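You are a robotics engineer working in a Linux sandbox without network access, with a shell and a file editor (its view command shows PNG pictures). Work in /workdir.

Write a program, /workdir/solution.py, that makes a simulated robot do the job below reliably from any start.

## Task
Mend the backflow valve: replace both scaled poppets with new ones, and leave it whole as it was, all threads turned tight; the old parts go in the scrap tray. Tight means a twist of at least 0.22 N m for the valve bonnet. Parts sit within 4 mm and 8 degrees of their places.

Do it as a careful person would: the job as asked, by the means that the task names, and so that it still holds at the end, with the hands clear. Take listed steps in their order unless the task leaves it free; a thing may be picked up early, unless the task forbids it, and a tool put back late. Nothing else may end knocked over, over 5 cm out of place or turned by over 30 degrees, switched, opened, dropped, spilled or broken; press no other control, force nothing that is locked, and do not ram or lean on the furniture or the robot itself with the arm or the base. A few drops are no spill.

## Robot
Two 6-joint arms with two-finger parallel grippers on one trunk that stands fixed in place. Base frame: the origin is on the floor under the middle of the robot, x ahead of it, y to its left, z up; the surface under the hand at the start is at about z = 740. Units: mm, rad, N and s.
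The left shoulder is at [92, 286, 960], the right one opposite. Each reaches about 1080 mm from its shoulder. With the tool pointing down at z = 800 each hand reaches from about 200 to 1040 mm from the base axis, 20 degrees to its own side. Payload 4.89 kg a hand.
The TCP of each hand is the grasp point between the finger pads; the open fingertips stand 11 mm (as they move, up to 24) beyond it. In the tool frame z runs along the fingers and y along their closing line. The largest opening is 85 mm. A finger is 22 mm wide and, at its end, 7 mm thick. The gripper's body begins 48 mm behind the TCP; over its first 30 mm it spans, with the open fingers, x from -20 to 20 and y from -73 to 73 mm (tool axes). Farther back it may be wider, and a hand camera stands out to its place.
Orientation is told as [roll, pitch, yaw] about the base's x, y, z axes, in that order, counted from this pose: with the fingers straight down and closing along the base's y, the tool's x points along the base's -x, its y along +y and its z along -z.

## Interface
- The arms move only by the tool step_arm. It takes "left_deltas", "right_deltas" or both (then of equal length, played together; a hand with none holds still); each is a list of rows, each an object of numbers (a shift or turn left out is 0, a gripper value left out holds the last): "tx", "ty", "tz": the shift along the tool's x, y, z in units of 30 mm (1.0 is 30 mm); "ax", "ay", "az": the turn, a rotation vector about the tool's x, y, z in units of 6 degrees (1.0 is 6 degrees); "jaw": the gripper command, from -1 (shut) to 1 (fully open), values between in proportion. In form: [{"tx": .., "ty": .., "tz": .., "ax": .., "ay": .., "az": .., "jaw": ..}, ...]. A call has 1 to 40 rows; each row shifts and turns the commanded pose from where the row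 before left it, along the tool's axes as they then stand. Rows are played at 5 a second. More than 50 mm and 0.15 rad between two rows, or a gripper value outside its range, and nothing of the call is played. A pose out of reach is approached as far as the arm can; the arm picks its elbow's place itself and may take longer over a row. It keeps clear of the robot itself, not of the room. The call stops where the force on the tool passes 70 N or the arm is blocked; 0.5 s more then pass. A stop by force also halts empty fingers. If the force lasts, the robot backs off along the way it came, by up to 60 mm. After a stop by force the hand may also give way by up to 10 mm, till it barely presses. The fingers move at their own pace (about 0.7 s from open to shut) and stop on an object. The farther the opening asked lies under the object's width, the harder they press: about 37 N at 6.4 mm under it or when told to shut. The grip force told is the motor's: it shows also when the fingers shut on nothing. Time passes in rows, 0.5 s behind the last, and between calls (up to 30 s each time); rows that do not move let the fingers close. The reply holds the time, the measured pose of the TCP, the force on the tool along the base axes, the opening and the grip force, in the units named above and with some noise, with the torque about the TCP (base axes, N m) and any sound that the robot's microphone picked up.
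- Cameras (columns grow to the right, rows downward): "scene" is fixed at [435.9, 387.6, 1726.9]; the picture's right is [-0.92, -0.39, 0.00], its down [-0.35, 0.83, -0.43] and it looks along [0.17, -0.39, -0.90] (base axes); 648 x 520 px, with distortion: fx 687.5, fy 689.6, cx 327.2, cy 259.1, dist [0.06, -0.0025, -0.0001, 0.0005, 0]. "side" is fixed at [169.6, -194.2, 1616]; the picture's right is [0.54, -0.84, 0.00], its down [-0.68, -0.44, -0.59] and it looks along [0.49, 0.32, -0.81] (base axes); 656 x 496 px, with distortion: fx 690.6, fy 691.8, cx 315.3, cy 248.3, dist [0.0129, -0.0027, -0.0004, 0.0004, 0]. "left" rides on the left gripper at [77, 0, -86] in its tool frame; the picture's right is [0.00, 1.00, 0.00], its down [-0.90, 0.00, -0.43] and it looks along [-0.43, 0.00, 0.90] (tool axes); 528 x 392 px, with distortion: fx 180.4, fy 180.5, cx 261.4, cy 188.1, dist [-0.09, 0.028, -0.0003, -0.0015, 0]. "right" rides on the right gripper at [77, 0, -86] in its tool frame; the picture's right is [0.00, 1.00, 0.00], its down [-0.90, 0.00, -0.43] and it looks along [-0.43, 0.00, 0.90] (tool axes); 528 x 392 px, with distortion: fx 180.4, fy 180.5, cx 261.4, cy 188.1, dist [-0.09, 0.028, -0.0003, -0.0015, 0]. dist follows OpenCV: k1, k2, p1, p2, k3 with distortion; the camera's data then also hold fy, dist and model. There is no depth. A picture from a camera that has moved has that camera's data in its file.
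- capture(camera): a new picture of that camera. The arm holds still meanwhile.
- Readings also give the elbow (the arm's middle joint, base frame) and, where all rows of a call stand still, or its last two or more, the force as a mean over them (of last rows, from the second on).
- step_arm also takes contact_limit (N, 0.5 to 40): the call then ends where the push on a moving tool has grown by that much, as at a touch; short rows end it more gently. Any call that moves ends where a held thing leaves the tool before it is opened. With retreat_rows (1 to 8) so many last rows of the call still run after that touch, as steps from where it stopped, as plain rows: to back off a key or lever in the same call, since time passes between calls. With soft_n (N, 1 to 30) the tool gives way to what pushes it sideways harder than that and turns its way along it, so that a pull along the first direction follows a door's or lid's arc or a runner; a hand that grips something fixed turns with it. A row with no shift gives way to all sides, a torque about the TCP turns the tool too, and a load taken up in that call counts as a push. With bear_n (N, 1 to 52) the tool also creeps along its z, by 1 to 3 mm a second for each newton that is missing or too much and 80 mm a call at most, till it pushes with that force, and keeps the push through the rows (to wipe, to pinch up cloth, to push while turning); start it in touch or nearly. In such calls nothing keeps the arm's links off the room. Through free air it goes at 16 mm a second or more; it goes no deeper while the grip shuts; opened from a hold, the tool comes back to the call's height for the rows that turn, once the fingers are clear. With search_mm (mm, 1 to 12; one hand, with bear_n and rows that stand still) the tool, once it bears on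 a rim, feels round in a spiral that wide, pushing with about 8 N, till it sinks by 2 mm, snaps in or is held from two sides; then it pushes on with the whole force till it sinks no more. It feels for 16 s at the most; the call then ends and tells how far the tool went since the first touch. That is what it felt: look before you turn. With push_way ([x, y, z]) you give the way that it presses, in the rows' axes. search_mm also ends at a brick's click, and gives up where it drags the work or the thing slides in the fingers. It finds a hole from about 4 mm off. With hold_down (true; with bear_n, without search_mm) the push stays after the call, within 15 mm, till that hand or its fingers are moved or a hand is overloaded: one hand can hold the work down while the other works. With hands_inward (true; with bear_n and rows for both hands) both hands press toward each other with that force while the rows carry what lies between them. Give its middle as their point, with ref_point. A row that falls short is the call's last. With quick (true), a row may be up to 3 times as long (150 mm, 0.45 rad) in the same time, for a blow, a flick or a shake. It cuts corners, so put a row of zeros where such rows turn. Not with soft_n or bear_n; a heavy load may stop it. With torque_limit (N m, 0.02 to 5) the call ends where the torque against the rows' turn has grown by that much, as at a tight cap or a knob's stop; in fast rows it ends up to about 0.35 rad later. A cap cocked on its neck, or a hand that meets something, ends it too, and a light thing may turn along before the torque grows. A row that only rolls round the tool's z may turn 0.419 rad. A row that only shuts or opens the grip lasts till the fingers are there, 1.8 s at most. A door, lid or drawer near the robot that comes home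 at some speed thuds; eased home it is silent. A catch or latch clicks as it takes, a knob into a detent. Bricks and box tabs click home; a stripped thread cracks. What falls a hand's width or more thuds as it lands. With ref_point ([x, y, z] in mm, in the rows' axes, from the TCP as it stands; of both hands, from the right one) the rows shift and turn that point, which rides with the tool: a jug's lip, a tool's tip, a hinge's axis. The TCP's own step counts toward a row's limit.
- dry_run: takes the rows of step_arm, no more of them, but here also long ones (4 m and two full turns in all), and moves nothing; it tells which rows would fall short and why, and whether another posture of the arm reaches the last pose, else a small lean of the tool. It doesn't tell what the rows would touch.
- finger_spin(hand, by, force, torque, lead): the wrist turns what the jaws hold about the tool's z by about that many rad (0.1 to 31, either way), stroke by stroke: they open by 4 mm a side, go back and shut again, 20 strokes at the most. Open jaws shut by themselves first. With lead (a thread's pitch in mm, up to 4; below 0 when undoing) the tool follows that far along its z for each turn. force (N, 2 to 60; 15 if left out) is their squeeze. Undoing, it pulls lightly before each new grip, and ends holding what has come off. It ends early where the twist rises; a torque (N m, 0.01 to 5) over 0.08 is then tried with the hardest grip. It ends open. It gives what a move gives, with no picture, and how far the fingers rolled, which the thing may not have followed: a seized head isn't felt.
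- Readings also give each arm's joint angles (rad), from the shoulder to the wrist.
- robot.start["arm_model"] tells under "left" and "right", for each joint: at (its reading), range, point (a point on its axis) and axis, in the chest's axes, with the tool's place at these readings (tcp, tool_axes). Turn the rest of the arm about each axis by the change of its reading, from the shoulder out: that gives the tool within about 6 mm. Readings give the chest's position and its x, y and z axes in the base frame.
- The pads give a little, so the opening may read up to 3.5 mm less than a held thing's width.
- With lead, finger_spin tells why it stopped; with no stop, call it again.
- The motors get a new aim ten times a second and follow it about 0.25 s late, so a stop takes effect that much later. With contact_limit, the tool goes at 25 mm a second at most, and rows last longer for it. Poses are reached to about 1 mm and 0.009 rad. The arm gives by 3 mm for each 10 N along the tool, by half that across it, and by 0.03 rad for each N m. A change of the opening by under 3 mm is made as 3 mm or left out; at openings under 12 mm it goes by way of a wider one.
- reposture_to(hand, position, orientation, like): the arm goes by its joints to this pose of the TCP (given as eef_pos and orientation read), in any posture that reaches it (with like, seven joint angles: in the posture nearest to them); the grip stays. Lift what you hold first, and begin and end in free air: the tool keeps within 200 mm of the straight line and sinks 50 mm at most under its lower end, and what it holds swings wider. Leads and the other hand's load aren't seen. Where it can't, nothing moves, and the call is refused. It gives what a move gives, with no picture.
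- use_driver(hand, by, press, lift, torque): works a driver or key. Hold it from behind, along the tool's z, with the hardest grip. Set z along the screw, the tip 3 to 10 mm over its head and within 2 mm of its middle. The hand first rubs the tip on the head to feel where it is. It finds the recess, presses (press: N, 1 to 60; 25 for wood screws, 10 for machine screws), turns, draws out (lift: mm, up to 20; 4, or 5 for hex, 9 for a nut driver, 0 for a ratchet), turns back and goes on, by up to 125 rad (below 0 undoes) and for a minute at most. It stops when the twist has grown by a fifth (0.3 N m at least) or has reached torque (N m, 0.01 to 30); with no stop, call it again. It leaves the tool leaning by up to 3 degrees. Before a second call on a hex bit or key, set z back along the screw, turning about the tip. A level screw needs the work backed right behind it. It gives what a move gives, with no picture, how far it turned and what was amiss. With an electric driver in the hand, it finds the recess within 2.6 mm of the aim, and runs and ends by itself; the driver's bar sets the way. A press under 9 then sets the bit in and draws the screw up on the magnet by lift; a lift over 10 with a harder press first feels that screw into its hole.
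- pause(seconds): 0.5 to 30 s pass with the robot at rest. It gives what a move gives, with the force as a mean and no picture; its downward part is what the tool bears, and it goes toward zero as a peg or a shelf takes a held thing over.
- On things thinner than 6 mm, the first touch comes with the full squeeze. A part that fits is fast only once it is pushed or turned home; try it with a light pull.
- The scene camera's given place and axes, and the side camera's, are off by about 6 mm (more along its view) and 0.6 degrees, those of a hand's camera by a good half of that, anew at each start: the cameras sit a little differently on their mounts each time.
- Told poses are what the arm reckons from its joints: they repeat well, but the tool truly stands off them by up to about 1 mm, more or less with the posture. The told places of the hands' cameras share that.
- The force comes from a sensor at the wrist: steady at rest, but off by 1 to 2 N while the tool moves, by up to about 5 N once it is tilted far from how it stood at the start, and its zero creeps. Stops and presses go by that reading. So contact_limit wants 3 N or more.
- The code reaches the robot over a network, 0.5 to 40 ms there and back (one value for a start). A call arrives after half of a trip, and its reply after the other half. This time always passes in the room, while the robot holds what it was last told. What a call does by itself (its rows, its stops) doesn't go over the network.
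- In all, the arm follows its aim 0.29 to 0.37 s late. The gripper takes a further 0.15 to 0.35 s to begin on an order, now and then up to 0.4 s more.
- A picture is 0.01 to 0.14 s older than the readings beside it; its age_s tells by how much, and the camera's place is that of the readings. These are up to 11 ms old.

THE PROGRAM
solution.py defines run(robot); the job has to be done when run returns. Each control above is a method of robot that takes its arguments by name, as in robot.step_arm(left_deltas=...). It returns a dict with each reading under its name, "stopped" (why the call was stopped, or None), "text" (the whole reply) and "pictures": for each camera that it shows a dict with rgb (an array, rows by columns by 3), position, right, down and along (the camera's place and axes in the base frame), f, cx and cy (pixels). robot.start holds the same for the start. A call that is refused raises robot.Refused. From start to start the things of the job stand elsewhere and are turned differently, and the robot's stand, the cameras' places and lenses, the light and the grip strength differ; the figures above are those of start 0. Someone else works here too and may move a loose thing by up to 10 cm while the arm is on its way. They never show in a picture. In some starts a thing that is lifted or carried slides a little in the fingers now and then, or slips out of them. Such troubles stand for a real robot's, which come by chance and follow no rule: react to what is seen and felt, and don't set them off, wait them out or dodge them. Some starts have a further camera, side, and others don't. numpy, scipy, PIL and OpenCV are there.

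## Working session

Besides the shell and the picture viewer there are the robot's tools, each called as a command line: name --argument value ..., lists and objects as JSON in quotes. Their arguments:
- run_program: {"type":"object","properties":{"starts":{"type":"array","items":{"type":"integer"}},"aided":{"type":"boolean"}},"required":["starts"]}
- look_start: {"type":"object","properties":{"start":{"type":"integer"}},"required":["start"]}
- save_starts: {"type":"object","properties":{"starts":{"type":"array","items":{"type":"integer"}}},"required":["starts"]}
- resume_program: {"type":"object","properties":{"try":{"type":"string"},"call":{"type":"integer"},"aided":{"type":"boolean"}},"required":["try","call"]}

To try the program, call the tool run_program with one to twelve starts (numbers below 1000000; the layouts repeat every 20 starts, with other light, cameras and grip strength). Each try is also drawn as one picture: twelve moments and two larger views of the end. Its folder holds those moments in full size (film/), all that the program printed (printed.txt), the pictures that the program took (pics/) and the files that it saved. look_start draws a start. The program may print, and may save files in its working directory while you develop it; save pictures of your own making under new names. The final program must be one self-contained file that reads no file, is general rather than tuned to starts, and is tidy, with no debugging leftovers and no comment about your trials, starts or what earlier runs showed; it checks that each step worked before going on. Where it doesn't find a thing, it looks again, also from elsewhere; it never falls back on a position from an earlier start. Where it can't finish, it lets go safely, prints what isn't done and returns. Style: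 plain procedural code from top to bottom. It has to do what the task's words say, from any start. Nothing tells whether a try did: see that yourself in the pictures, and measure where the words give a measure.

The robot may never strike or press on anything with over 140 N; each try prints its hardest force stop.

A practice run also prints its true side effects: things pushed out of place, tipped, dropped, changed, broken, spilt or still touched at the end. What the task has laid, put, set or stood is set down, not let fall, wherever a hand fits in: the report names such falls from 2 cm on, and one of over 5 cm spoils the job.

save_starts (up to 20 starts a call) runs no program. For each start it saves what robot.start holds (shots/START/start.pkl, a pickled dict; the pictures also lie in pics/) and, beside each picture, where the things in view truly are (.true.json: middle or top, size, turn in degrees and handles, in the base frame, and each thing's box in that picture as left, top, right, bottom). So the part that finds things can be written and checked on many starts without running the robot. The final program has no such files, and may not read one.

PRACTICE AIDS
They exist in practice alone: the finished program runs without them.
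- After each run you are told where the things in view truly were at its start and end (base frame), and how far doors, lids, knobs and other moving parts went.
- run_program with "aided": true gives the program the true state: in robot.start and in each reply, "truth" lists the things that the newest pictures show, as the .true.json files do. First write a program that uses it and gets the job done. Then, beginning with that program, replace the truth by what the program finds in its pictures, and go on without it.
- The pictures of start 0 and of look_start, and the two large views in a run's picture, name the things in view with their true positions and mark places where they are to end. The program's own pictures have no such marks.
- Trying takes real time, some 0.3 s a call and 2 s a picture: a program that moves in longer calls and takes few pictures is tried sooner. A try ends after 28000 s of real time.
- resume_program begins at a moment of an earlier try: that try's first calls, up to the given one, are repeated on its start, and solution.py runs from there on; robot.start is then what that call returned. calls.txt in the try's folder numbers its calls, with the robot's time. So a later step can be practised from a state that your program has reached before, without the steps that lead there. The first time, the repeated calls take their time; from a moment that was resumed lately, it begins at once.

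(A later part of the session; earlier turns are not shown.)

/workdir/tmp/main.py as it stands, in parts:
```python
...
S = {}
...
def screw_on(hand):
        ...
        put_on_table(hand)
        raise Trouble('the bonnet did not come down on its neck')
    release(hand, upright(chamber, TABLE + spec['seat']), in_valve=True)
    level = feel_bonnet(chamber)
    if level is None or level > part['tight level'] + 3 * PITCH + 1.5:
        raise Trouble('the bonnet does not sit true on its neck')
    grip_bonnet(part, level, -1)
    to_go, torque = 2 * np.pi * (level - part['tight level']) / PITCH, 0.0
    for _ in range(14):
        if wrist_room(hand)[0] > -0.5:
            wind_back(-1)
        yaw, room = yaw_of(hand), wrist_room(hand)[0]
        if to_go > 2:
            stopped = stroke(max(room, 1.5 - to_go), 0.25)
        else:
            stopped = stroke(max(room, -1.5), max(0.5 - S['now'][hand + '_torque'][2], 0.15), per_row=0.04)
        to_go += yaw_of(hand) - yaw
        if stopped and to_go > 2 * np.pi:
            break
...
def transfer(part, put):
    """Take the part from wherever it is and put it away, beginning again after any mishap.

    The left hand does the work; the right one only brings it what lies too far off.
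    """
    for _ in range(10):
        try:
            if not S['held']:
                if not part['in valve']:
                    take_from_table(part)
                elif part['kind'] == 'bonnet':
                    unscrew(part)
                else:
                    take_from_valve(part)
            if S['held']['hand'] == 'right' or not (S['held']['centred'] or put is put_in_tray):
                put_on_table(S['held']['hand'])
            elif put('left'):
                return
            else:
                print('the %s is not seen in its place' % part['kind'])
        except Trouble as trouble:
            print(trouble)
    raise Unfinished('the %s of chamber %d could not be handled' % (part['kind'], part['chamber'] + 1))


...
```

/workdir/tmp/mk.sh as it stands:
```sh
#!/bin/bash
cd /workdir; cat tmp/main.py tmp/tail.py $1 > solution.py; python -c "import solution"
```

```bash
cd /workdir && sed -n "150,225p" runs/025_start278/log.txt | cut -c1-210; echo; sed -n "644,662p" runs/025_start230/log.txt | cut -c1-200
```

```text
#128 unscrew>wind_back l 197.6 p [645.5, 14.1, 855.3] o [-0.004, -0.002, -2.653] j -2.236 F [-1.8, 3.6, -0.1] T 0.0 w 38.8 | 
#129 unscrew>stroke l 200.9 p [645.2, 14.0, 856.8] o [0.0, 0.002, 2.582] j 2.998 F [-0.4, 0.8, 0.2] T -0.05 w 38.8 | 
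#130 unscrew l 202.1 p [645.2, 14.0, 856.8] o [0.0, 0.002, 2.583] j 3.0 F [-0.9, 0.7, -1.4] T -0.01 w 38.8 | stopped in row 2 (left hand): touch; .. the row's line, as far along as the tool got
#131 unscrew l 203.0 p [645.2, 14.0, 856.8] o [0.0, 0.002, 2.583] j 3.0 F [-0.5, 0.3, -0.4] T -0.02 w 38.8 | 
#132 unscrew>wind_back l 204.3 p [645.2, 14.0, 856.8] o [0.0, 0.002, 2.583] j 3.0 F [-0.4, 0.2, -0.3] T 0.0 w 56.4 | 
#133 unscrew>wind_back l 207.7 p [646.4, 13.9, 856.9] o [0.0, -0.004, -2.658] j -2.241 F [-0.4, 0.2, -0.1] T 0.0 w 56.4 | 
#134 unscrew>wind_back l 209.3 p [646.1, 14.4, 856.8] o [-0.002, -0.003, -2.655] j -2.238 F [-1.4, 2.7, 0.0] T 0.01 w 38.8 | 
#135 unscrew>stroke l 212.6 p [646.0, 13.8, 858.3] o [-0.001, 0.002, 2.583] j 3.0 F [-0.2, 0.8, -0.1] T -0.05 w 38.8 | 
#136 unscrew l 213.8 p [646.0, 13.8, 858.3] o [-0.001, 0.002, 2.585] j 3.002 F [-0.4, 0.6, -2.1] T -0.03 w 38.8 | stopped in row 2 (left hand): touch; .. the row's line, as far along as the tool got
#137 unscrew l 214.7 p [646.0, 13.8, 858.3] o [-0.001, 0.002, 2.585] j 3.002 F [-0.3, 0.5, -0.7] T -0.02 w 38.8 | 
#138 unscrew>wind_back l 216.0 p [646.0, 13.8, 858.3] o [-0.001, 0.002, 2.585] j 3.002 F [-0.1, 0.4, -0.4] T -0.01 w 56.8 | 
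#139 unscrew>wind_back l 219.3 p [645.9, 13.6, 858.3] o [-0.002, 0.002, -2.648] j -2.231 F [-0.2, 0.5, -0.2] T 0.0 w 56.8 | 
#140 unscrew>wind_back l 221.4 p [645.6, 14.1, 858.2] o [-0.004, 0.002, -2.65] j -2.232 F [-0.1, 0.4, -0.2] T -0.01 w 38.8 | 
#141 unscrew>stroke l 224.7 p [645.8, 13.8, 859.1] o [0.0, 0.002, 2.581] j 2.998 F [-0.4, 0.7, -3.1] T 0.01 w 38.8 | 
#142 unscrew l 225.8 p [645.6, 13.7, 867.7] o [0.001, 0.002, 2.581] j 2.998 F [0.1, 0.3, -4.0] T -0.01 w 38.8 | 
#143 unscrew>grasp l 226.8 p [645.6, 13.7, 867.7] o [0.001, 0.002, 2.581] j 2.998 F [0.3, 0.5, -4.0] T -0.01 w 38.8 | 
   GRASP bonnet 1 38.8 [-0.1  0.  33.7]
#144 put_on_table>travel l 228.0 p [646.1, 13.8, 938.7] o [-0.005, -0.002, 2.581] j 3.0 F [-0.4, 0.6, -0.3] T 0.0 w 11.2 | stopped in row 4 (left hand): the held thing left the tool; the commanded pose is now t
#145 put_on_table>travel>lose l 231.5 p [646.1, 13.8, 938.9] o [-0.005, -0.002, 2.581] j 3.0 F [-0.3, 0.3, -0.3] T -0.01 w 0.0 | 
PRINT the bonnet slipped out of the fingers
#146 unscrew>feel_bonnet>travel l 233.6 p [646.0, 13.7, 938.9] o [0.009, -0.004, -0.002] j 0.419 F [-0.2, 0.3, 0.0] T 0.0 w 0.0 | 
#147 unscrew>feel_bonnet>travel l 234.5 p [646.1, 13.7, 940.0] o [0.009, -0.004, -0.002] j 0.419 F [-0.1, 0.4, -0.2] T 0.0 w 0.0 | 
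#148 unscrew>feel_bonnet>travel l 235.8 p [646.1, 14.4, 905.5] o [0.009, -0.005, -0.002] j 0.419 F [-0.3, 0.4, 0.2] T 0.02 w 0.0 | 
#149 unscrew>feel_bonnet l 237.9 p [645.8, 14.4, 890.9] o [0.009, -0.004, -0.002] j 0.419 F [-0.2, 0.5, 0.8] T 0.02 w 0.0 | stopped in row 8 (left hand): touch; .. the row's line, as far along as the tool got
#150 unscrew>feel_bonnet l 239.2 p [645.8, 14.5, 904.7] o [0.005, 0.003, -0.002] j 0.417 F [-0.2, 0.4, -0.5] T -0.01 w 0.0 | 
   FEEL 808.9
#151 unscrew>grip_bonnet>see_cap>travel l 240.6 p [646.1, 13.7, 940.1] o [0.005, 0.003, -0.002] j 0.417 F [-0.1, 0.3, -1.0] T -0.01 w 0.0 | 
#152 unscrew>grip_bonnet>see_cap>travel l 241.9 p [670.9, 13.4, 939.7] o [0.005, 0.005, -0.002] j 0.403 F [-0.3, 0.4, -0.5] T 0.01 w 85.2 | 
#153 unscrew>grip_bonnet>see_cap>travel l 243.2 p [670.9, 13.7, 910.0] o [0.005, 0.005, -0.002] j 0.403 F [0.0, 0.2, 0.3] T 0.02 w 85.2 | 
#154 PIC 23 left unscrew>grip_bonnet>see_cap
   fit [645.6  13.8 808.9] [28.  0.  0.] 0.9
   CAP [645.6  13.8 808.9] 28.0 
#155 unscrew>grip_bonnet l 244.6 p [646.1, 13.9, 909.4] o [0.009, -0.004, -0.002] j 0.419 F [0.2, 0.3, -0.3] T 0.0 w 56.4 | 
#156 unscrew>grip_bonnet l 246.7 p [646.1, 13.8, 909.2] o [-0.002, 0.002, -2.649] j -2.232 F [-0.1, 0.5, -0.1] T 0.01 w 56.4 | 
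#157 unscrew>grip_bonnet l 250.0 p [646.1, 14.4, 858.0] o [-0.002, 0.002, -2.649] j -2.232 F [-0.1, 0.1, 0.1] T 0.02 w 56.4 | 
#158 unscrew>grip_bonnet l 251.6 p [646.1, 14.5, 858.0] o [-0.002, 0.002, -2.649] j -2.232 F [-0.1, 0.1, 0.0] T 0.01 w 38.8 | 
#159 unscrew l 252.7 p [646.1, 14.5, 858.0] o [-0.003, 0.002, -2.649] j -2.232 F [0.6, 0.0, -0.2] T 0.02 w 38.8 | stopped in row 2 (left hand): touch; .. the row's line, as far along as the tool got
#160 unscrew l 254.6 p [646.1, 14.5, 858.0] o [-0.003, 0.002, -2.649] j -2.232 F [0.2, -0.2, -3.1] T 0.03 w 38.8 | 
#161 unscrew>stroke l 255.5 p [646.1, 14.5, 858.5] o [-0.003, 0.002, -2.575] j -2.157 F [-1.7, 0.8, -0.5] T 0.02 w 44.0 | stopped in row 2 (left hand): the torque grew by the amount asked; the commanded pose is
#162 unscrew>stroke l 257.7 p [646.0, 14.4, 857.4] o [-0.003, 0.002, -2.608] j -2.19 F [-0.3, 0.0, 0.0] T 0.02 w 56.4 | 
PRINT the fingers slipped round the hexagon
#163 unscrew>feel_bonnet>travel l 259.2 p [645.8, 14.4, 938.3] o [-0.003, 0.002, -2.608] j -2.19 F [0.0, -0.1, -0.7] T 0.0 w 56.4 | 
#164 unscrew>feel_bonnet>travel l 261.4 p [645.7, 14.3, 938.3] o [-0.003, 0.002, -0.002] j 0.414 F [-0.4, 0.5, -0.7] T -0.01 w 56.4 | 
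#165 unscrew>feel_bonnet>travel l 263.0 p [645.5, 13.6, 939.9] o [0.003, -0.001, 0.0] j 0.419 F [-0.2, 0.3, -0.6] T -0.01 w 0.0 | 
#166 unscrew>feel_bonnet>travel l 264.3 p [645.9, 13.3, 905.2] o [0.003, -0.001, 0.0] j 0.419 F [-0.6, 0.0, 0.2] T 0.02 w 0.0 | 
#167 unscrew>feel_bonnet l 266.4 p [646.2, 13.7, 890.7] o [0.003, -0.001, 0.0] j 0.419 F [-0.4, 0.7, 0.7] T 0.02 w 0.0 | stopped in row 8 (left hand): touch; .. the row's line, as far along as the tool got
#168 unscrew>feel_bonnet l 267.7 p [645.9, 13.5, 905.1] o [0.003, -0.001, 0.0] j 0.419 F [-0.3, 0.4, -0.6] T -0.01 w 0.0 | 
   FEEL 808.7
#169 unscrew>grip_bonnet>see_cap>travel l 269.0 p [645.9, 13.5, 939.7] o [0.003, -0.001, 0.0] j 0.419 F [-0.3, 0.1, -0.2] T -0.01 w 0.0 | 
#170 unscrew>grip_bonnet>see_cap>travel l 270.3 p [671.2, 14.2, 939.5] o [0.003, 0.0, 0.0] j 0.403 F [-0.3, 0.2, -0.3] T 0.0 w 85.2 | 
#171 unscrew>grip_bonnet>see_cap>travel l 271.7 p [670.9, 14.1, 910.1] o [0.003, 0.0, 0.0] j 0.403 F [-0.4, 0.1, 0.4] T 0.02 w 85.2 | 
#172 PIC 24 left unscrew>grip_bonnet>see_cap
   fit [645.5  13.9 808.7] [13.3  0.   0. ] 0.98
   CAP [645.5  13.9 808.7] 13.3 
#173 unscrew>grip_bonnet l 273.1 p [646.1, 13.2, 908.5] o [0.003, 0.0, 0.0] j 0.419 F [0.1, 0.2, -0.4] T 0.01 w 56.4 | 
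#174 unscrew>grip_bonnet l 275.4 p [646.0, 13.5, 908.6] o [0.0, 0.003, -2.913] j -2.494 F [0.1, 0.1, -0.1] T 0.0 w 56.4 | 
#175 unscrew>grip_bonnet l 278.7 p [646.0, 13.6, 858.7] o [0.0, 0.003, -2.911] j -2.492 F [-0.4, 0.4, -0.2] T 0.03 w 56.4 | 
#176 unscrew>grip_bonnet l 280.9 p [646.0, 14.0, 858.7] o [-0.002, 0.003, -2.911] j -2.492 F [-0.1, 0.3, -0.1] T 0.01 w 38.8 | 
#177 unscrew l 282.1 p [646.0, 14.0, 858.7] o [-0.002, 0.002, -2.911] j -2.492 F [-0.7, 1.1, -0.2] T 0.02 w 38.8 | stopped in row 2 (left hand): touch; .. the row's line, as far along as the tool got
#178 unscrew l 283.0 p [646.0, 14.0, 858.7] o [-0.002, 0.002, -2.911] j -2.492 F [-0.3, 0.5, -0.1] T 0.01 w 38.8 | 
#179 unscrew>stroke l 286.6 p [646.0, 13.7, 858.9] o [0.002, -0.002, 2.578] j 2.995 F [-0.4, 0.4, -0.7] T 0.02 w 38.8 | 
#180 unscrew l 287.7 p [645.9, 13.7, 868.7] o [0.002, -0.002, 2.578] j 2.995 F [-0.1, 0.2, -3.8] T -0.01 w 38.8 | 
#181 unscrew>grasp l 288.6 p [645.9, 13.8, 868.5] o [0.002, -0.002, 2.578] j 2.995 F [0.1, 0.3, -3.8] T -0.01 w 38.8 | 
   GRASP bonnet 1 38.8 [ 0.1  0.  33.7]
#182 put_on_table>travel l 290.1 p [645.8, 14.0, 939.4] o [0.002, -0.002, 2.578] j 2.995 F [-0.2, 0.6, -3.9] T -0.01 w 38.8 | 
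#183 put_on_table>travel l 291.9 p [554.4, 13.1, 939.9] o [0.002, -0.002, 2.578] j 3.054 F [-0.2, 0.7, -3.2] T 0.01 w 38.8 | 
#184 put_on_table>travel l 294.2 p [554.4, 13.0, 939.7] o [-0.002, -0.002, 0.007] j 0.485 F [-0.4, 0.3, -3.3] T 0.01 w 38.8 | 
#185 put_on_table>travel l 295.9 p [517.8, 113.9, 940.0] o [-0.002, -0.002, 0.007] j 0.351 F [-0.1, 0.1, -3.2] T 0.0 w 38.8 | 
#186 PIC 25 left put_on_table
   shows 1.0
#187 put_on_table l 297.3 p [487.8, 114.3, 939.6] o [-0.002, -0.002, -0.001] j 0.361 F [0.3, 0.3, -3.4] T 0.0 w 38.8 | 
#188 put_on_table l 299.0 p [487.6, 113.7, 811.6] o [-0.002, -0.002, -0.001] j 0.361 F [0.0, 0.1, -3.1] T 0.02 w 38.8 | 
#189 put_on_table l 301.6 p [488.4, 113.8, 790.9] o [-0.002, -0.002, -0.001] j 0.361 F [-0.2, 0.1, -2.7] T 0.03 w 38.8 | stopped in row 11 (left hand): touch; .. the row's line, as far along as the tool got
#190 put_on_table>release l 303.0 p [488.4, 113.8, 790.9] o [-0.002, -0.002, -0.001] j 0.361 F [-0.2, 0.4, 0.1] T 0.02 w 56.8 | 
#191 put_on_table l 304.3 p [487.9, 113.8, 836.0] o [-0.002, -0.002, -0.001] j 0.361 F [-0.1, 0.4, -0.5] T 0.0 w 56.8 | 
#192 put_on_table l 306.0 p [487.5, 113.7, 939.5] o [-0.002, -0.002, -0.001] j 0.361 F [-0.1, 0.2, -0.1] T 0.0 w 56.8 | 

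PRINT bonnet 1 is tight at 0.59 N m
#518 take_from_table>locate>travel l 792.0 p [695.1, -12.6, 939.9] o [0.0, -0.002, 0.0] j 0.422 F [0.5, 0.1, -0.1] T 0.0 w 0.0 | 
#519 take_from_table>locate>travel l 794.1 p [555.7, 162.6, 939.2] o [0.0, -0.002, 0.0] j 0.236 F [1.2, -0.4, 0.5] T 0.0 w 0.0 | 
#520 PIC 95 left take_from_table>locate
   SIGHT bonnet 1 (array([556.4, 162.2, 740. ]), array([-0.8,  0. ,  0. ]), '')
#521 take_from_table l 795.5 p [555.9, 162.5, 939.1] o [0.0, 0.005, 1.038] j 1.272 F [0.8, -0.2, 0.7] T 0.0 w 0.0 | 
#522 take_from_table l 797.2 p [556.3, 161.8, 842.3] o [0.003, 0.007, 1.037] j 1.272 F [0.6, 1.0, 0.9] T 0.01 w 56.0 | 
#523 PIC 96 left take_from_table
   fit [561.4 164.7 740. ] [-16.9   0.    0. ] 0.17
PRINT the bonnet is no longer where it was
#524 take_from_table>locate>travel l 798.9 p [556.2, 161.8, 939.8] o [0.0, 0.005, 1.037] j 1.272 F [0.4, 0.1, 0.3] T 0.0 w 56.0 | 
#525 take_from_table>locate>travel l 800.2 p [556.4, 161.7, 939.9] o [-0.002, 0.002, -0.005] j 0.232 F [0.7, 0.2, 0.6] T -0.01 w 56.0 | 
#526 take_from_table>locate>travel l 801.0 p [556.4, 161.8, 939.9] o [-0.002, 0.002, 0.002] j 0.239 F [0.8, 0.7, 0.4] T 0.0 w 56.0 | 
#527 PIC 97 left take_from_table>locate
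   SIGHT bonnet 1 (array([602.5, 132.8, 740. ]), array([-1.1,  0. ,  0. ]), '')
#528 take_from_table>locate>travel l 802.7 p [602.9, 132.7, 939.7] o [-0.002, 0.002, 0.002] j 0.269 F [0.0, 0.0, -0.3] T 0.02 w 56.0 | 
#529 PIC 98 left take_from_table>locate
   SIGHT bonnet 1 (array([602.4, 133.2, 740. ]), array([-0.9,  0. ,  0. ]), '')
#530 take_from_table l 804.2 p [602.8, 132.7, 939.7] o [0.0, 0.0, 1.032] j 1.299 F [0.4, 0.4, 0.5] T 0.0 w 56.0 | 
```

```bash
cd /workdir && python3 - <<'E'
s=open('tmp/main.py').read()
assert s.count("    for _ in range(10):\n        try:\n            if not S['held']:")==1
s=s.replace("    for _ in range(10):\n        try:\n            if not S['held']:","    for _ in range(14):\n        try:\n            if not S['held']:")
open('tmp/main.py','w').write(s)
E
cp tmp/main.py solution.py && python3 -c "import solution" && md5sum solution.py && tail -5 solution.py
```

```text
749f97ef57e90aff8da3ac0bbf281530  solution.py
        print('the valve is mended')
    except (Unfinished, Trouble, robot.Refused) as reason:
        print('stopped:', reason)
        print('not done:', '; '.join('%s %d: %s' % (kind, index + 1, put.__name__.replace('_', ' ')) for kind, index, put in left_to_do))
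    leave()
```

run_program --starts '[300,301,302,303,304,305,306,307,308,309,310,311]'

```text
start 300: the program ran to its end; ended at 763 s after 498 calls; force stops 0; side effects: none; picture: runs/026_start300/film.png
truly, at the start (base frame, mm): poppet middle [733.0, -85.0, 774.0], turned 117.0 degrees; poppet middle [635.0, -213.0, 774.0], turned 69.0 degrees; valve bonnet middle [595.0, 114.0, 831.0], turned -90.0 degrees; valve bonnet middle [595.0, 36.0, 831.0], turned -90.0 degrees; scrap top [635.0, 375.0, 744.0], turned -90.0 degrees; scrap tray middle [635.0, 375.0, 752.0], turned -90.0 degrees
truly, at the end (base frame, mm): poppet middle [595.0, 36.0, 818.0], turned 117.0 degrees; poppet middle [596.0, 113.0, 818.0], turned 69.0 degrees; valve bonnet middle [595.0, 114.0, 831.0], turned -152.0 degrees; valve bonnet middle [595.0, 36.0, 831.0], turned -152.0 degrees; scaled poppet middle [640.0, 398.0, 778.0], turned -95.0 degrees; scaled poppet middle [596.0, 354.0, 778.0], turned -90.0 degrees; scrap top [635.0, 375.0, 744.0], turned -90.0 degrees; scrap tray middle [635.0, 375.0, 752.0], turned -90.0 degrees
bonnet 1 is tight at 0.58 N m
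bonnet 2 is tight at 0.59 N m
the valve is mended

start 301: the program ran to its end; ended at 793 s after 498 calls; force stops 0; side effects: none; picture: runs/026_start301/film.png
truly, at the start (base frame, mm): poppet middle [505.0, -109.0, 774.0], turned 5.0 degrees; poppet middle [776.0, -417.0, 774.0], turned 166.0 degrees; valve bonnet middle [595.0, -36.0, 831.0], turned -90.0 degrees; valve bonnet middle [595.0, -114.0, 831.0], turned -90.0 degrees; scrap top [635.0, 225.0, 744.0], turned -90.0 degrees; scrap tray middle [635.0, 225.0, 752.0], turned -90.0 degrees; leaflet middle [913.0, -10.0, 873.0], turned -90.0 degrees
truly, at the end (base frame, mm): poppet middle [596.0, -36.0, 818.0], turned 6.0 degrees; poppet middle [595.0, -114.0, 818.0], turned 166.0 degrees; valve bonnet middle [595.0, -36.0, 831.0], turned -31.0 degrees; valve bonnet middle [595.0, -114.0, 831.0], turned -32.0 degrees; scaled poppet middle [660.0, 202.0, 778.0], turned -90.0 degrees; scaled poppet middle [596.0, 202.0, 778.0], turned -90.0 degrees; scrap top [635.0, 225.0, 744.0], turned -90.0 degrees; scrap tray middle [635.0, 225.0, 752.0], turned -90.0 degrees
the retainer is no longer where it was
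bonnet 1 is tight at 0.60 N m
bonnet 2 is tight at 0.52 N m
the valve is mended

start 302: the program ran to its end; ended at 701 s after 445 calls; force stops 0; side effects: none; picture: runs/026_start302/film.png
truly, at the start (base frame, mm): poppet middle [533.0, -177.0, 774.0], turned 153.0 degrees; poppet middle [625.0, -188.0, 774.0], turned -70.0 degrees; valve bonnet middle [695.0, 64.0, 831.0], turned -90.0 degrees; valve bonnet middle [695.0, -14.0, 831.0], turned -90.0 degrees; scrap top [735.0, 325.0, 744.0], turned -90.0 degrees; scrap tray middle [735.0, 325.0, 752.0], turned -90.0 degrees
truly, at the end (base frame, mm): poppet middle [695.0, 64.0, 818.0], turned 153.0 degrees; poppet middle [695.0, -14.0, 818.0], turned -71.0 degrees; valve bonnet middle [695.0, 64.0, 831.0], turned -151.0 degrees; valve bonnet middle [695.0, -14.0, 831.0], turned -91.0 degrees; scaled poppet middle [752.0, 334.0, 778.0], turned -90.0 degrees; scaled poppet middle [695.0, 302.0, 778.0], turned -90.0 degrees; scrap top [735.0, 325.0, 744.0], turned -90.0 degrees; scrap tray middle [735.0, 325.0, 752.0], turned -90.0 degrees
bonnet 1 is tight at 0.55 N m
bonnet 2 is tight at 0.60 N m
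the valve is mended

start 303: the program ran to its end; ended at 826 s after 519 calls; force stops 0; side effects: none; picture: runs/026_start303/film.png
truly, at the start (base frame, mm): poppet middle [760.0, -284.0, 774.0], turned 120.0 degrees; poppet middle [636.0, -297.0, 774.0], turned -94.0 degrees; valve bonnet middle [695.0, 14.0, 831.0], turned -90.0 degrees; valve bonnet middle [695.0, -64.0, 831.0], turned -90.0 degrees; scrap top [735.0, 275.0, 744.0], turned -90.0 degrees; scrap tray middle [735.0, 275.0, 752.0], turned -90.0 degrees
truly, at the end (base frame, mm): poppet middle [694.0, -64.0, 818.0], turned 120.0 degrees; poppet middle [695.0, 14.0, 818.0], turned -95.0 degrees; valve bonnet middle [695.0, 14.0, 831.0], turned -151.0 degrees; valve bonnet middle [695.0, -64.0, 831.0], turned -151.0 degrees; scaled poppet middle [749.0, 289.0, 778.0], turned -90.0 degrees; scaled poppet middle [696.0, 254.0, 778.0], turned -90.0 degrees; scrap top [735.0, 275.0, 744.0], turned -90.0 degrees; scrap tray middle [735.0, 275.0, 752.0], turned -90.0 degrees
the retainer is no longer where it was
bonnet 1 is tight at 0.61 N m
bonnet 2 is tight at 0.52 N m
the valve is mended

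start 304: the program ran to its end; ended at 911 s after 575 calls; force stops 0; side effects: none; picture: runs/026_start304/film.png
truly, at the start (base frame, mm): poppet middle [603.0, -262.0, 774.0], turned -78.0 degrees; poppet middle [459.0, -249.0, 774.0], turned -117.0 degrees; valve bonnet middle [595.0, 64.0, 831.0], turned -90.0 degrees; valve bonnet middle [595.0, -14.0, 831.0], turned -90.0 degrees; scrap top [635.0, 325.0, 744.0], turned -90.0 degrees; scrap tray middle [635.0, 325.0, 752.0], turned -90.0 degrees
truly, at the end (base frame, mm): poppet middle [595.0, -14.0, 818.0], turned -78.0 degrees; poppet middle [596.0, 64.0, 818.0], turned -100.0 degrees; valve bonnet middle [595.0, 64.0, 831.0], turned -92.0 degrees; valve bonnet middle [595.0, -14.0, 831.0], turned -31.0 degrees; scaled poppet middle [631.0, 350.0, 778.0], turned -90.0 degrees; scaled poppet middle [596.0, 302.0, 778.0], turned -90.0 degrees; scrap top [635.0, 325.0, 744.0], turned -90.0 degrees; scrap tray middle [635.0, 325.0, 752.0], turned -90.0 degrees
bonnet 1 is tight at 0.57 N m
the bonnet slipped out of the fingers
the bonnet has fallen over
the bonnet has fallen over
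bonnet 2 is tight at 0.56 N m
the valve is mended

start 305: the program ran to its end; ended at 805 s after 492 calls; force stops 0; side effects: none; picture: runs/026_start305/film.png
truly, at the start (base frame, mm): poppet middle [619.0, -363.0, 774.0], turned 18.0 degrees; poppet middle [800.0, -28.0, 774.0], turned -87.0 degrees; valve bonnet middle [695.0, -36.0, 831.0], turned -90.0 degrees; valve bonnet middle [695.0, -114.0, 831.0], turned -90.0 degrees; scrap top [735.0, 225.0, 744.0], turned -90.0 degrees; scrap tray middle [735.0, 225.0, 752.0], turned -90.0 degrees
truly, at the end (base frame, mm): poppet middle [694.0, -36.0, 818.0], turned 18.0 degrees; poppet middle [696.0, -114.0, 818.0], turned -86.0 degrees; valve bonnet middle [695.0, -36.0, 831.0], turned -151.0 degrees; valve bonnet middle [695.0, -114.0, 831.0], turned -150.0 degrees; scaled poppet middle [760.0, 218.0, 778.0], turned -90.0 degrees; scaled poppet middle [700.0, 202.0, 778.0], turned -89.0 degrees; scrap top [735.0, 225.0, 744.0], turned -90.0 degrees
bonnet 1 is tight at 0.56 N m
bonnet 2 is tight at 0.62 N m
the valve is mended

start 306: the program ran to its end; ended at 766 s after 489 calls; force stops 0; side effects: none; picture: runs/026_start306/film.png
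truly, at the start (base frame, mm): poppet middle [549.0, -12.0, 774.0], turned -145.0 degrees; poppet middle [688.0, -206.0, 774.0], turned 38.0 degrees; valve bonnet middle [695.0, 114.0, 831.0], turned -90.0 degrees; valve bonnet middle [695.0, 36.0, 831.0], turned -90.0 degrees; scrap top [735.0, 375.0, 744.0], turned -90.0 degrees; scrap tray middle [735.0, 375.0, 752.0], turned -90.0 degrees
truly, at the end (base frame, mm): poppet middle [695.0, 114.0, 818.0], turned -145.0 degrees; poppet middle [696.0, 35.0, 818.0], turned 38.0 degrees; valve bonnet middle [695.0, 114.0, 831.0], turned -152.0 degrees; valve bonnet middle [695.0, 36.0, 831.0], turned -92.0 degrees; scaled poppet middle [757.0, 355.0, 778.0], turned -90.0 degrees; scaled poppet middle [696.0, 354.0, 778.0], turned -90.0 degrees; scrap top [735.0, 375.0, 744.0], turned -90.0 degrees; scrap tray middle [735.0, 375.0, 752.0], turned -90.0 degrees
bonnet 1 is tight at 0.57 N m
bonnet 2 is tight at 0.56 N m
the valve is mended

start 307: the program ran to its end; ended at 754 s after 491 calls; force stops 0; side effects: none; picture: runs/026_start307/film.png
truly, at the start (base frame, mm): poppet middle [747.0, -88.0, 774.0], turned 88.0 degrees; poppet middle [492.0, -213.0, 774.0], turned 124.0 degrees; valve bonnet middle [595.0, 14.0, 831.0], turned -90.0 degrees; valve bonnet middle [595.0, -64.0, 831.0], turned -90.0 degrees; scrap top [635.0, 275.0, 744.0], turned -90.0 degrees; scrap tray middle [635.0, 275.0, 752.0], turned -90.0 degrees
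truly, at the end (base frame, mm): poppet middle [595.0, -64.0, 818.0], turned 88.0 degrees; poppet middle [596.0, 14.0, 818.0], turned 124.0 degrees; valve bonnet middle [595.0, 14.0, 831.0], turned -151.0 degrees; valve bonnet middle [595.0, -64.0, 831.0], turned -91.0 degrees; scaled poppet middle [660.0, 255.0, 778.0], turned -82.0 degrees; scaled poppet middle [596.0, 254.0, 778.0], turned -90.0 degrees; scrap top [635.0, 275.0, 744.0], turned -90.0 degrees; scrap tray middle [635.0, 275.0, 752.0], turned -90.0 degrees
bonnet 1 is tight at 0.51 N m
bonnet 2 is tight at 0.59 N m
the valve is mended

start 308: the program ran to its end; ended at 792 s after 491 calls; force stops 0; side effects: none; picture: runs/026_start308/film.png
truly, at the start (base frame, mm): poppet middle [773.0, -138.0, 774.0], turned -164.0 degrees; poppet middle [390.0, -152.0, 774.0], turned -143.0 degrees; valve bonnet middle [595.0, -36.0, 831.0], turned -90.0 degrees; valve bonnet middle [595.0, -114.0, 831.0], turned -90.0 degrees; scrap top [635.0, 225.0, 744.0], turned -90.0 degrees; scrap tray middle [635.0, 225.0, 752.0], turned -90.0 degrees
truly, at the end (base frame, mm): poppet middle [595.0, -114.0, 818.0], turned -164.0 degrees; poppet middle [595.0, -37.0, 818.0], turned -143.0 degrees; valve bonnet middle [595.0, -36.0, 831.0], turned -31.0 degrees; valve bonnet middle [595.0, -114.0, 831.0], turned -152.0 degrees; scaled poppet middle [660.0, 206.0, 778.0], turned -90.0 degrees; scaled poppet middle [596.0, 202.0, 778.0], turned -90.0 degrees; scrap top [635.0, 225.0, 744.0], turned -90.0 degrees; scrap tray middle [635.0, 225.0, 752.0], turned -90.0 degrees
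bonnet 1 is tight at 0.56 N m
bonnet 2 is tight at 0.52 N m
the valve is mended

start 309: the program ran to its end; ended at 718 s after 459 calls; force stops 0; side effects: none; picture: runs/026_start309/film.png
truly, at the start (base frame, mm): poppet middle [749.0, 113.0, 774.0], turned -154.0 degrees; poppet middle [754.0, -41.0, 774.0], turned -81.0 degrees; valve bonnet middle [645.0, 114.0, 831.0], turned -90.0 degrees; valve bonnet middle [645.0, 36.0, 831.0], turned -90.0 degrees; scrap top [685.0, 375.0, 744.0], turned -90.0 degrees; scrap tray middle [685.0, 375.0, 752.0], turned -90.0 degrees
truly, at the end (base frame, mm): poppet middle [646.0, 36.0, 818.0], turned -154.0 degrees; poppet middle [645.0, 114.0, 818.0], turned -80.0 degrees; valve bonnet middle [645.0, 114.0, 831.0], turned -151.0 degrees; valve bonnet middle [645.0, 36.0, 831.0], turned -152.0 degrees; scaled poppet middle [692.0, 398.0, 778.0], turned -90.0 degrees; scaled poppet middle [648.0, 354.0, 778.0], turned -90.0 degrees; scrap top [685.0, 375.0, 744.0], turned -90.0 degrees; scrap tray middle [685.0, 375.0, 752.0], turned -90.0 degrees
bonnet 1 is tight at 0.50 N m
the bonnet is no longer where it was
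bonnet 2 is tight at 0.55 N m
the valve is mended

start 310: the program ran to its end; ended at 822 s after 511 calls; force stops 0; side effects: none; picture: runs/026_start310/film.png
truly, at the start (base frame, mm): poppet middle [600.0, -377.0, 774.0], turned -142.0 degrees; poppet middle [716.0, -163.0, 774.0], turned -138.0 degrees; valve bonnet middle [695.0, 64.0, 831.0], turned -90.0 degrees; valve bonnet middle [695.0, -14.0, 831.0], turned -90.0 degrees; scrap top [735.0, 325.0, 744.0], turned -90.0 degrees; scrap tray middle [735.0, 325.0, 752.0], turned -90.0 degrees
truly, at the end (base frame, mm): poppet middle [695.0, -14.0, 818.0], turned -141.0 degrees; poppet middle [695.0, 64.0, 818.0], turned -84.0 degrees; valve bonnet middle [695.0, 64.0, 831.0], turned -151.0 degrees; valve bonnet middle [695.0, -14.0, 831.0], turned -92.0 degrees; scaled poppet middle [739.0, 345.0, 778.0], turned -90.0 degrees; scaled poppet middle [695.0, 301.0, 778.0], turned -90.0 degrees; scrap top [735.0, 325.0, 744.0], turned -90.0 degrees; scrap tray middle [735.0, 325.0, 752.0], turned -90.0 degrees
bonnet 1 is tight at 0.61 N m
bonnet 2 is tight at 0.60 N m
the valve is mended

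start 311: the program ran to its end; ended at 831 s after 519 calls; force stops 0; side effects: none; picture: runs/026_start311/film.png
truly, at the start (base frame, mm): poppet middle [603.0, -318.0, 774.0], turned -175.0 degrees; poppet middle [772.0, -172.0, 774.0], turned 141.0 degrees; valve bonnet middle [645.0, 14.0, 831.0], turned -90.0 degrees; valve bonnet middle [645.0, -64.0, 831.0], turned -90.0 degrees; scrap top [685.0, 275.0, 744.0], turned -90.0 degrees; scrap tray middle [685.0, 275.0, 752.0], turned -90.0 degrees; leaflet middle [904.0, 94.0, 873.0], turned -88.0 degrees
truly, at the end (base frame, mm): poppet middle [645.0, 14.0, 818.0], turned -174.0 degrees; poppet middle [645.0, -64.0, 818.0], turned 141.0 degrees; valve bonnet middle [645.0, 14.0, 831.0], turned -151.0 degrees; valve bonnet middle [645.0, -64.0, 831.0], turned -31.0 degrees; scaled poppet middle [700.0, 286.0, 778.0], turned -90.0 degrees; scaled poppet middle [647.0, 254.0, 778.0], turned -90.0 degrees; scrap top [685.0, 275.0, 744.0], turned -90.0 degrees; scrap tray middle [685.0, 275.0, 752.0], turned -90.0 degrees
the retainer is no longer where it was
bonnet 1 is tight at 0.54 N m
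bonnet 2 is tight at 0.55 N m
the valve is mended
```

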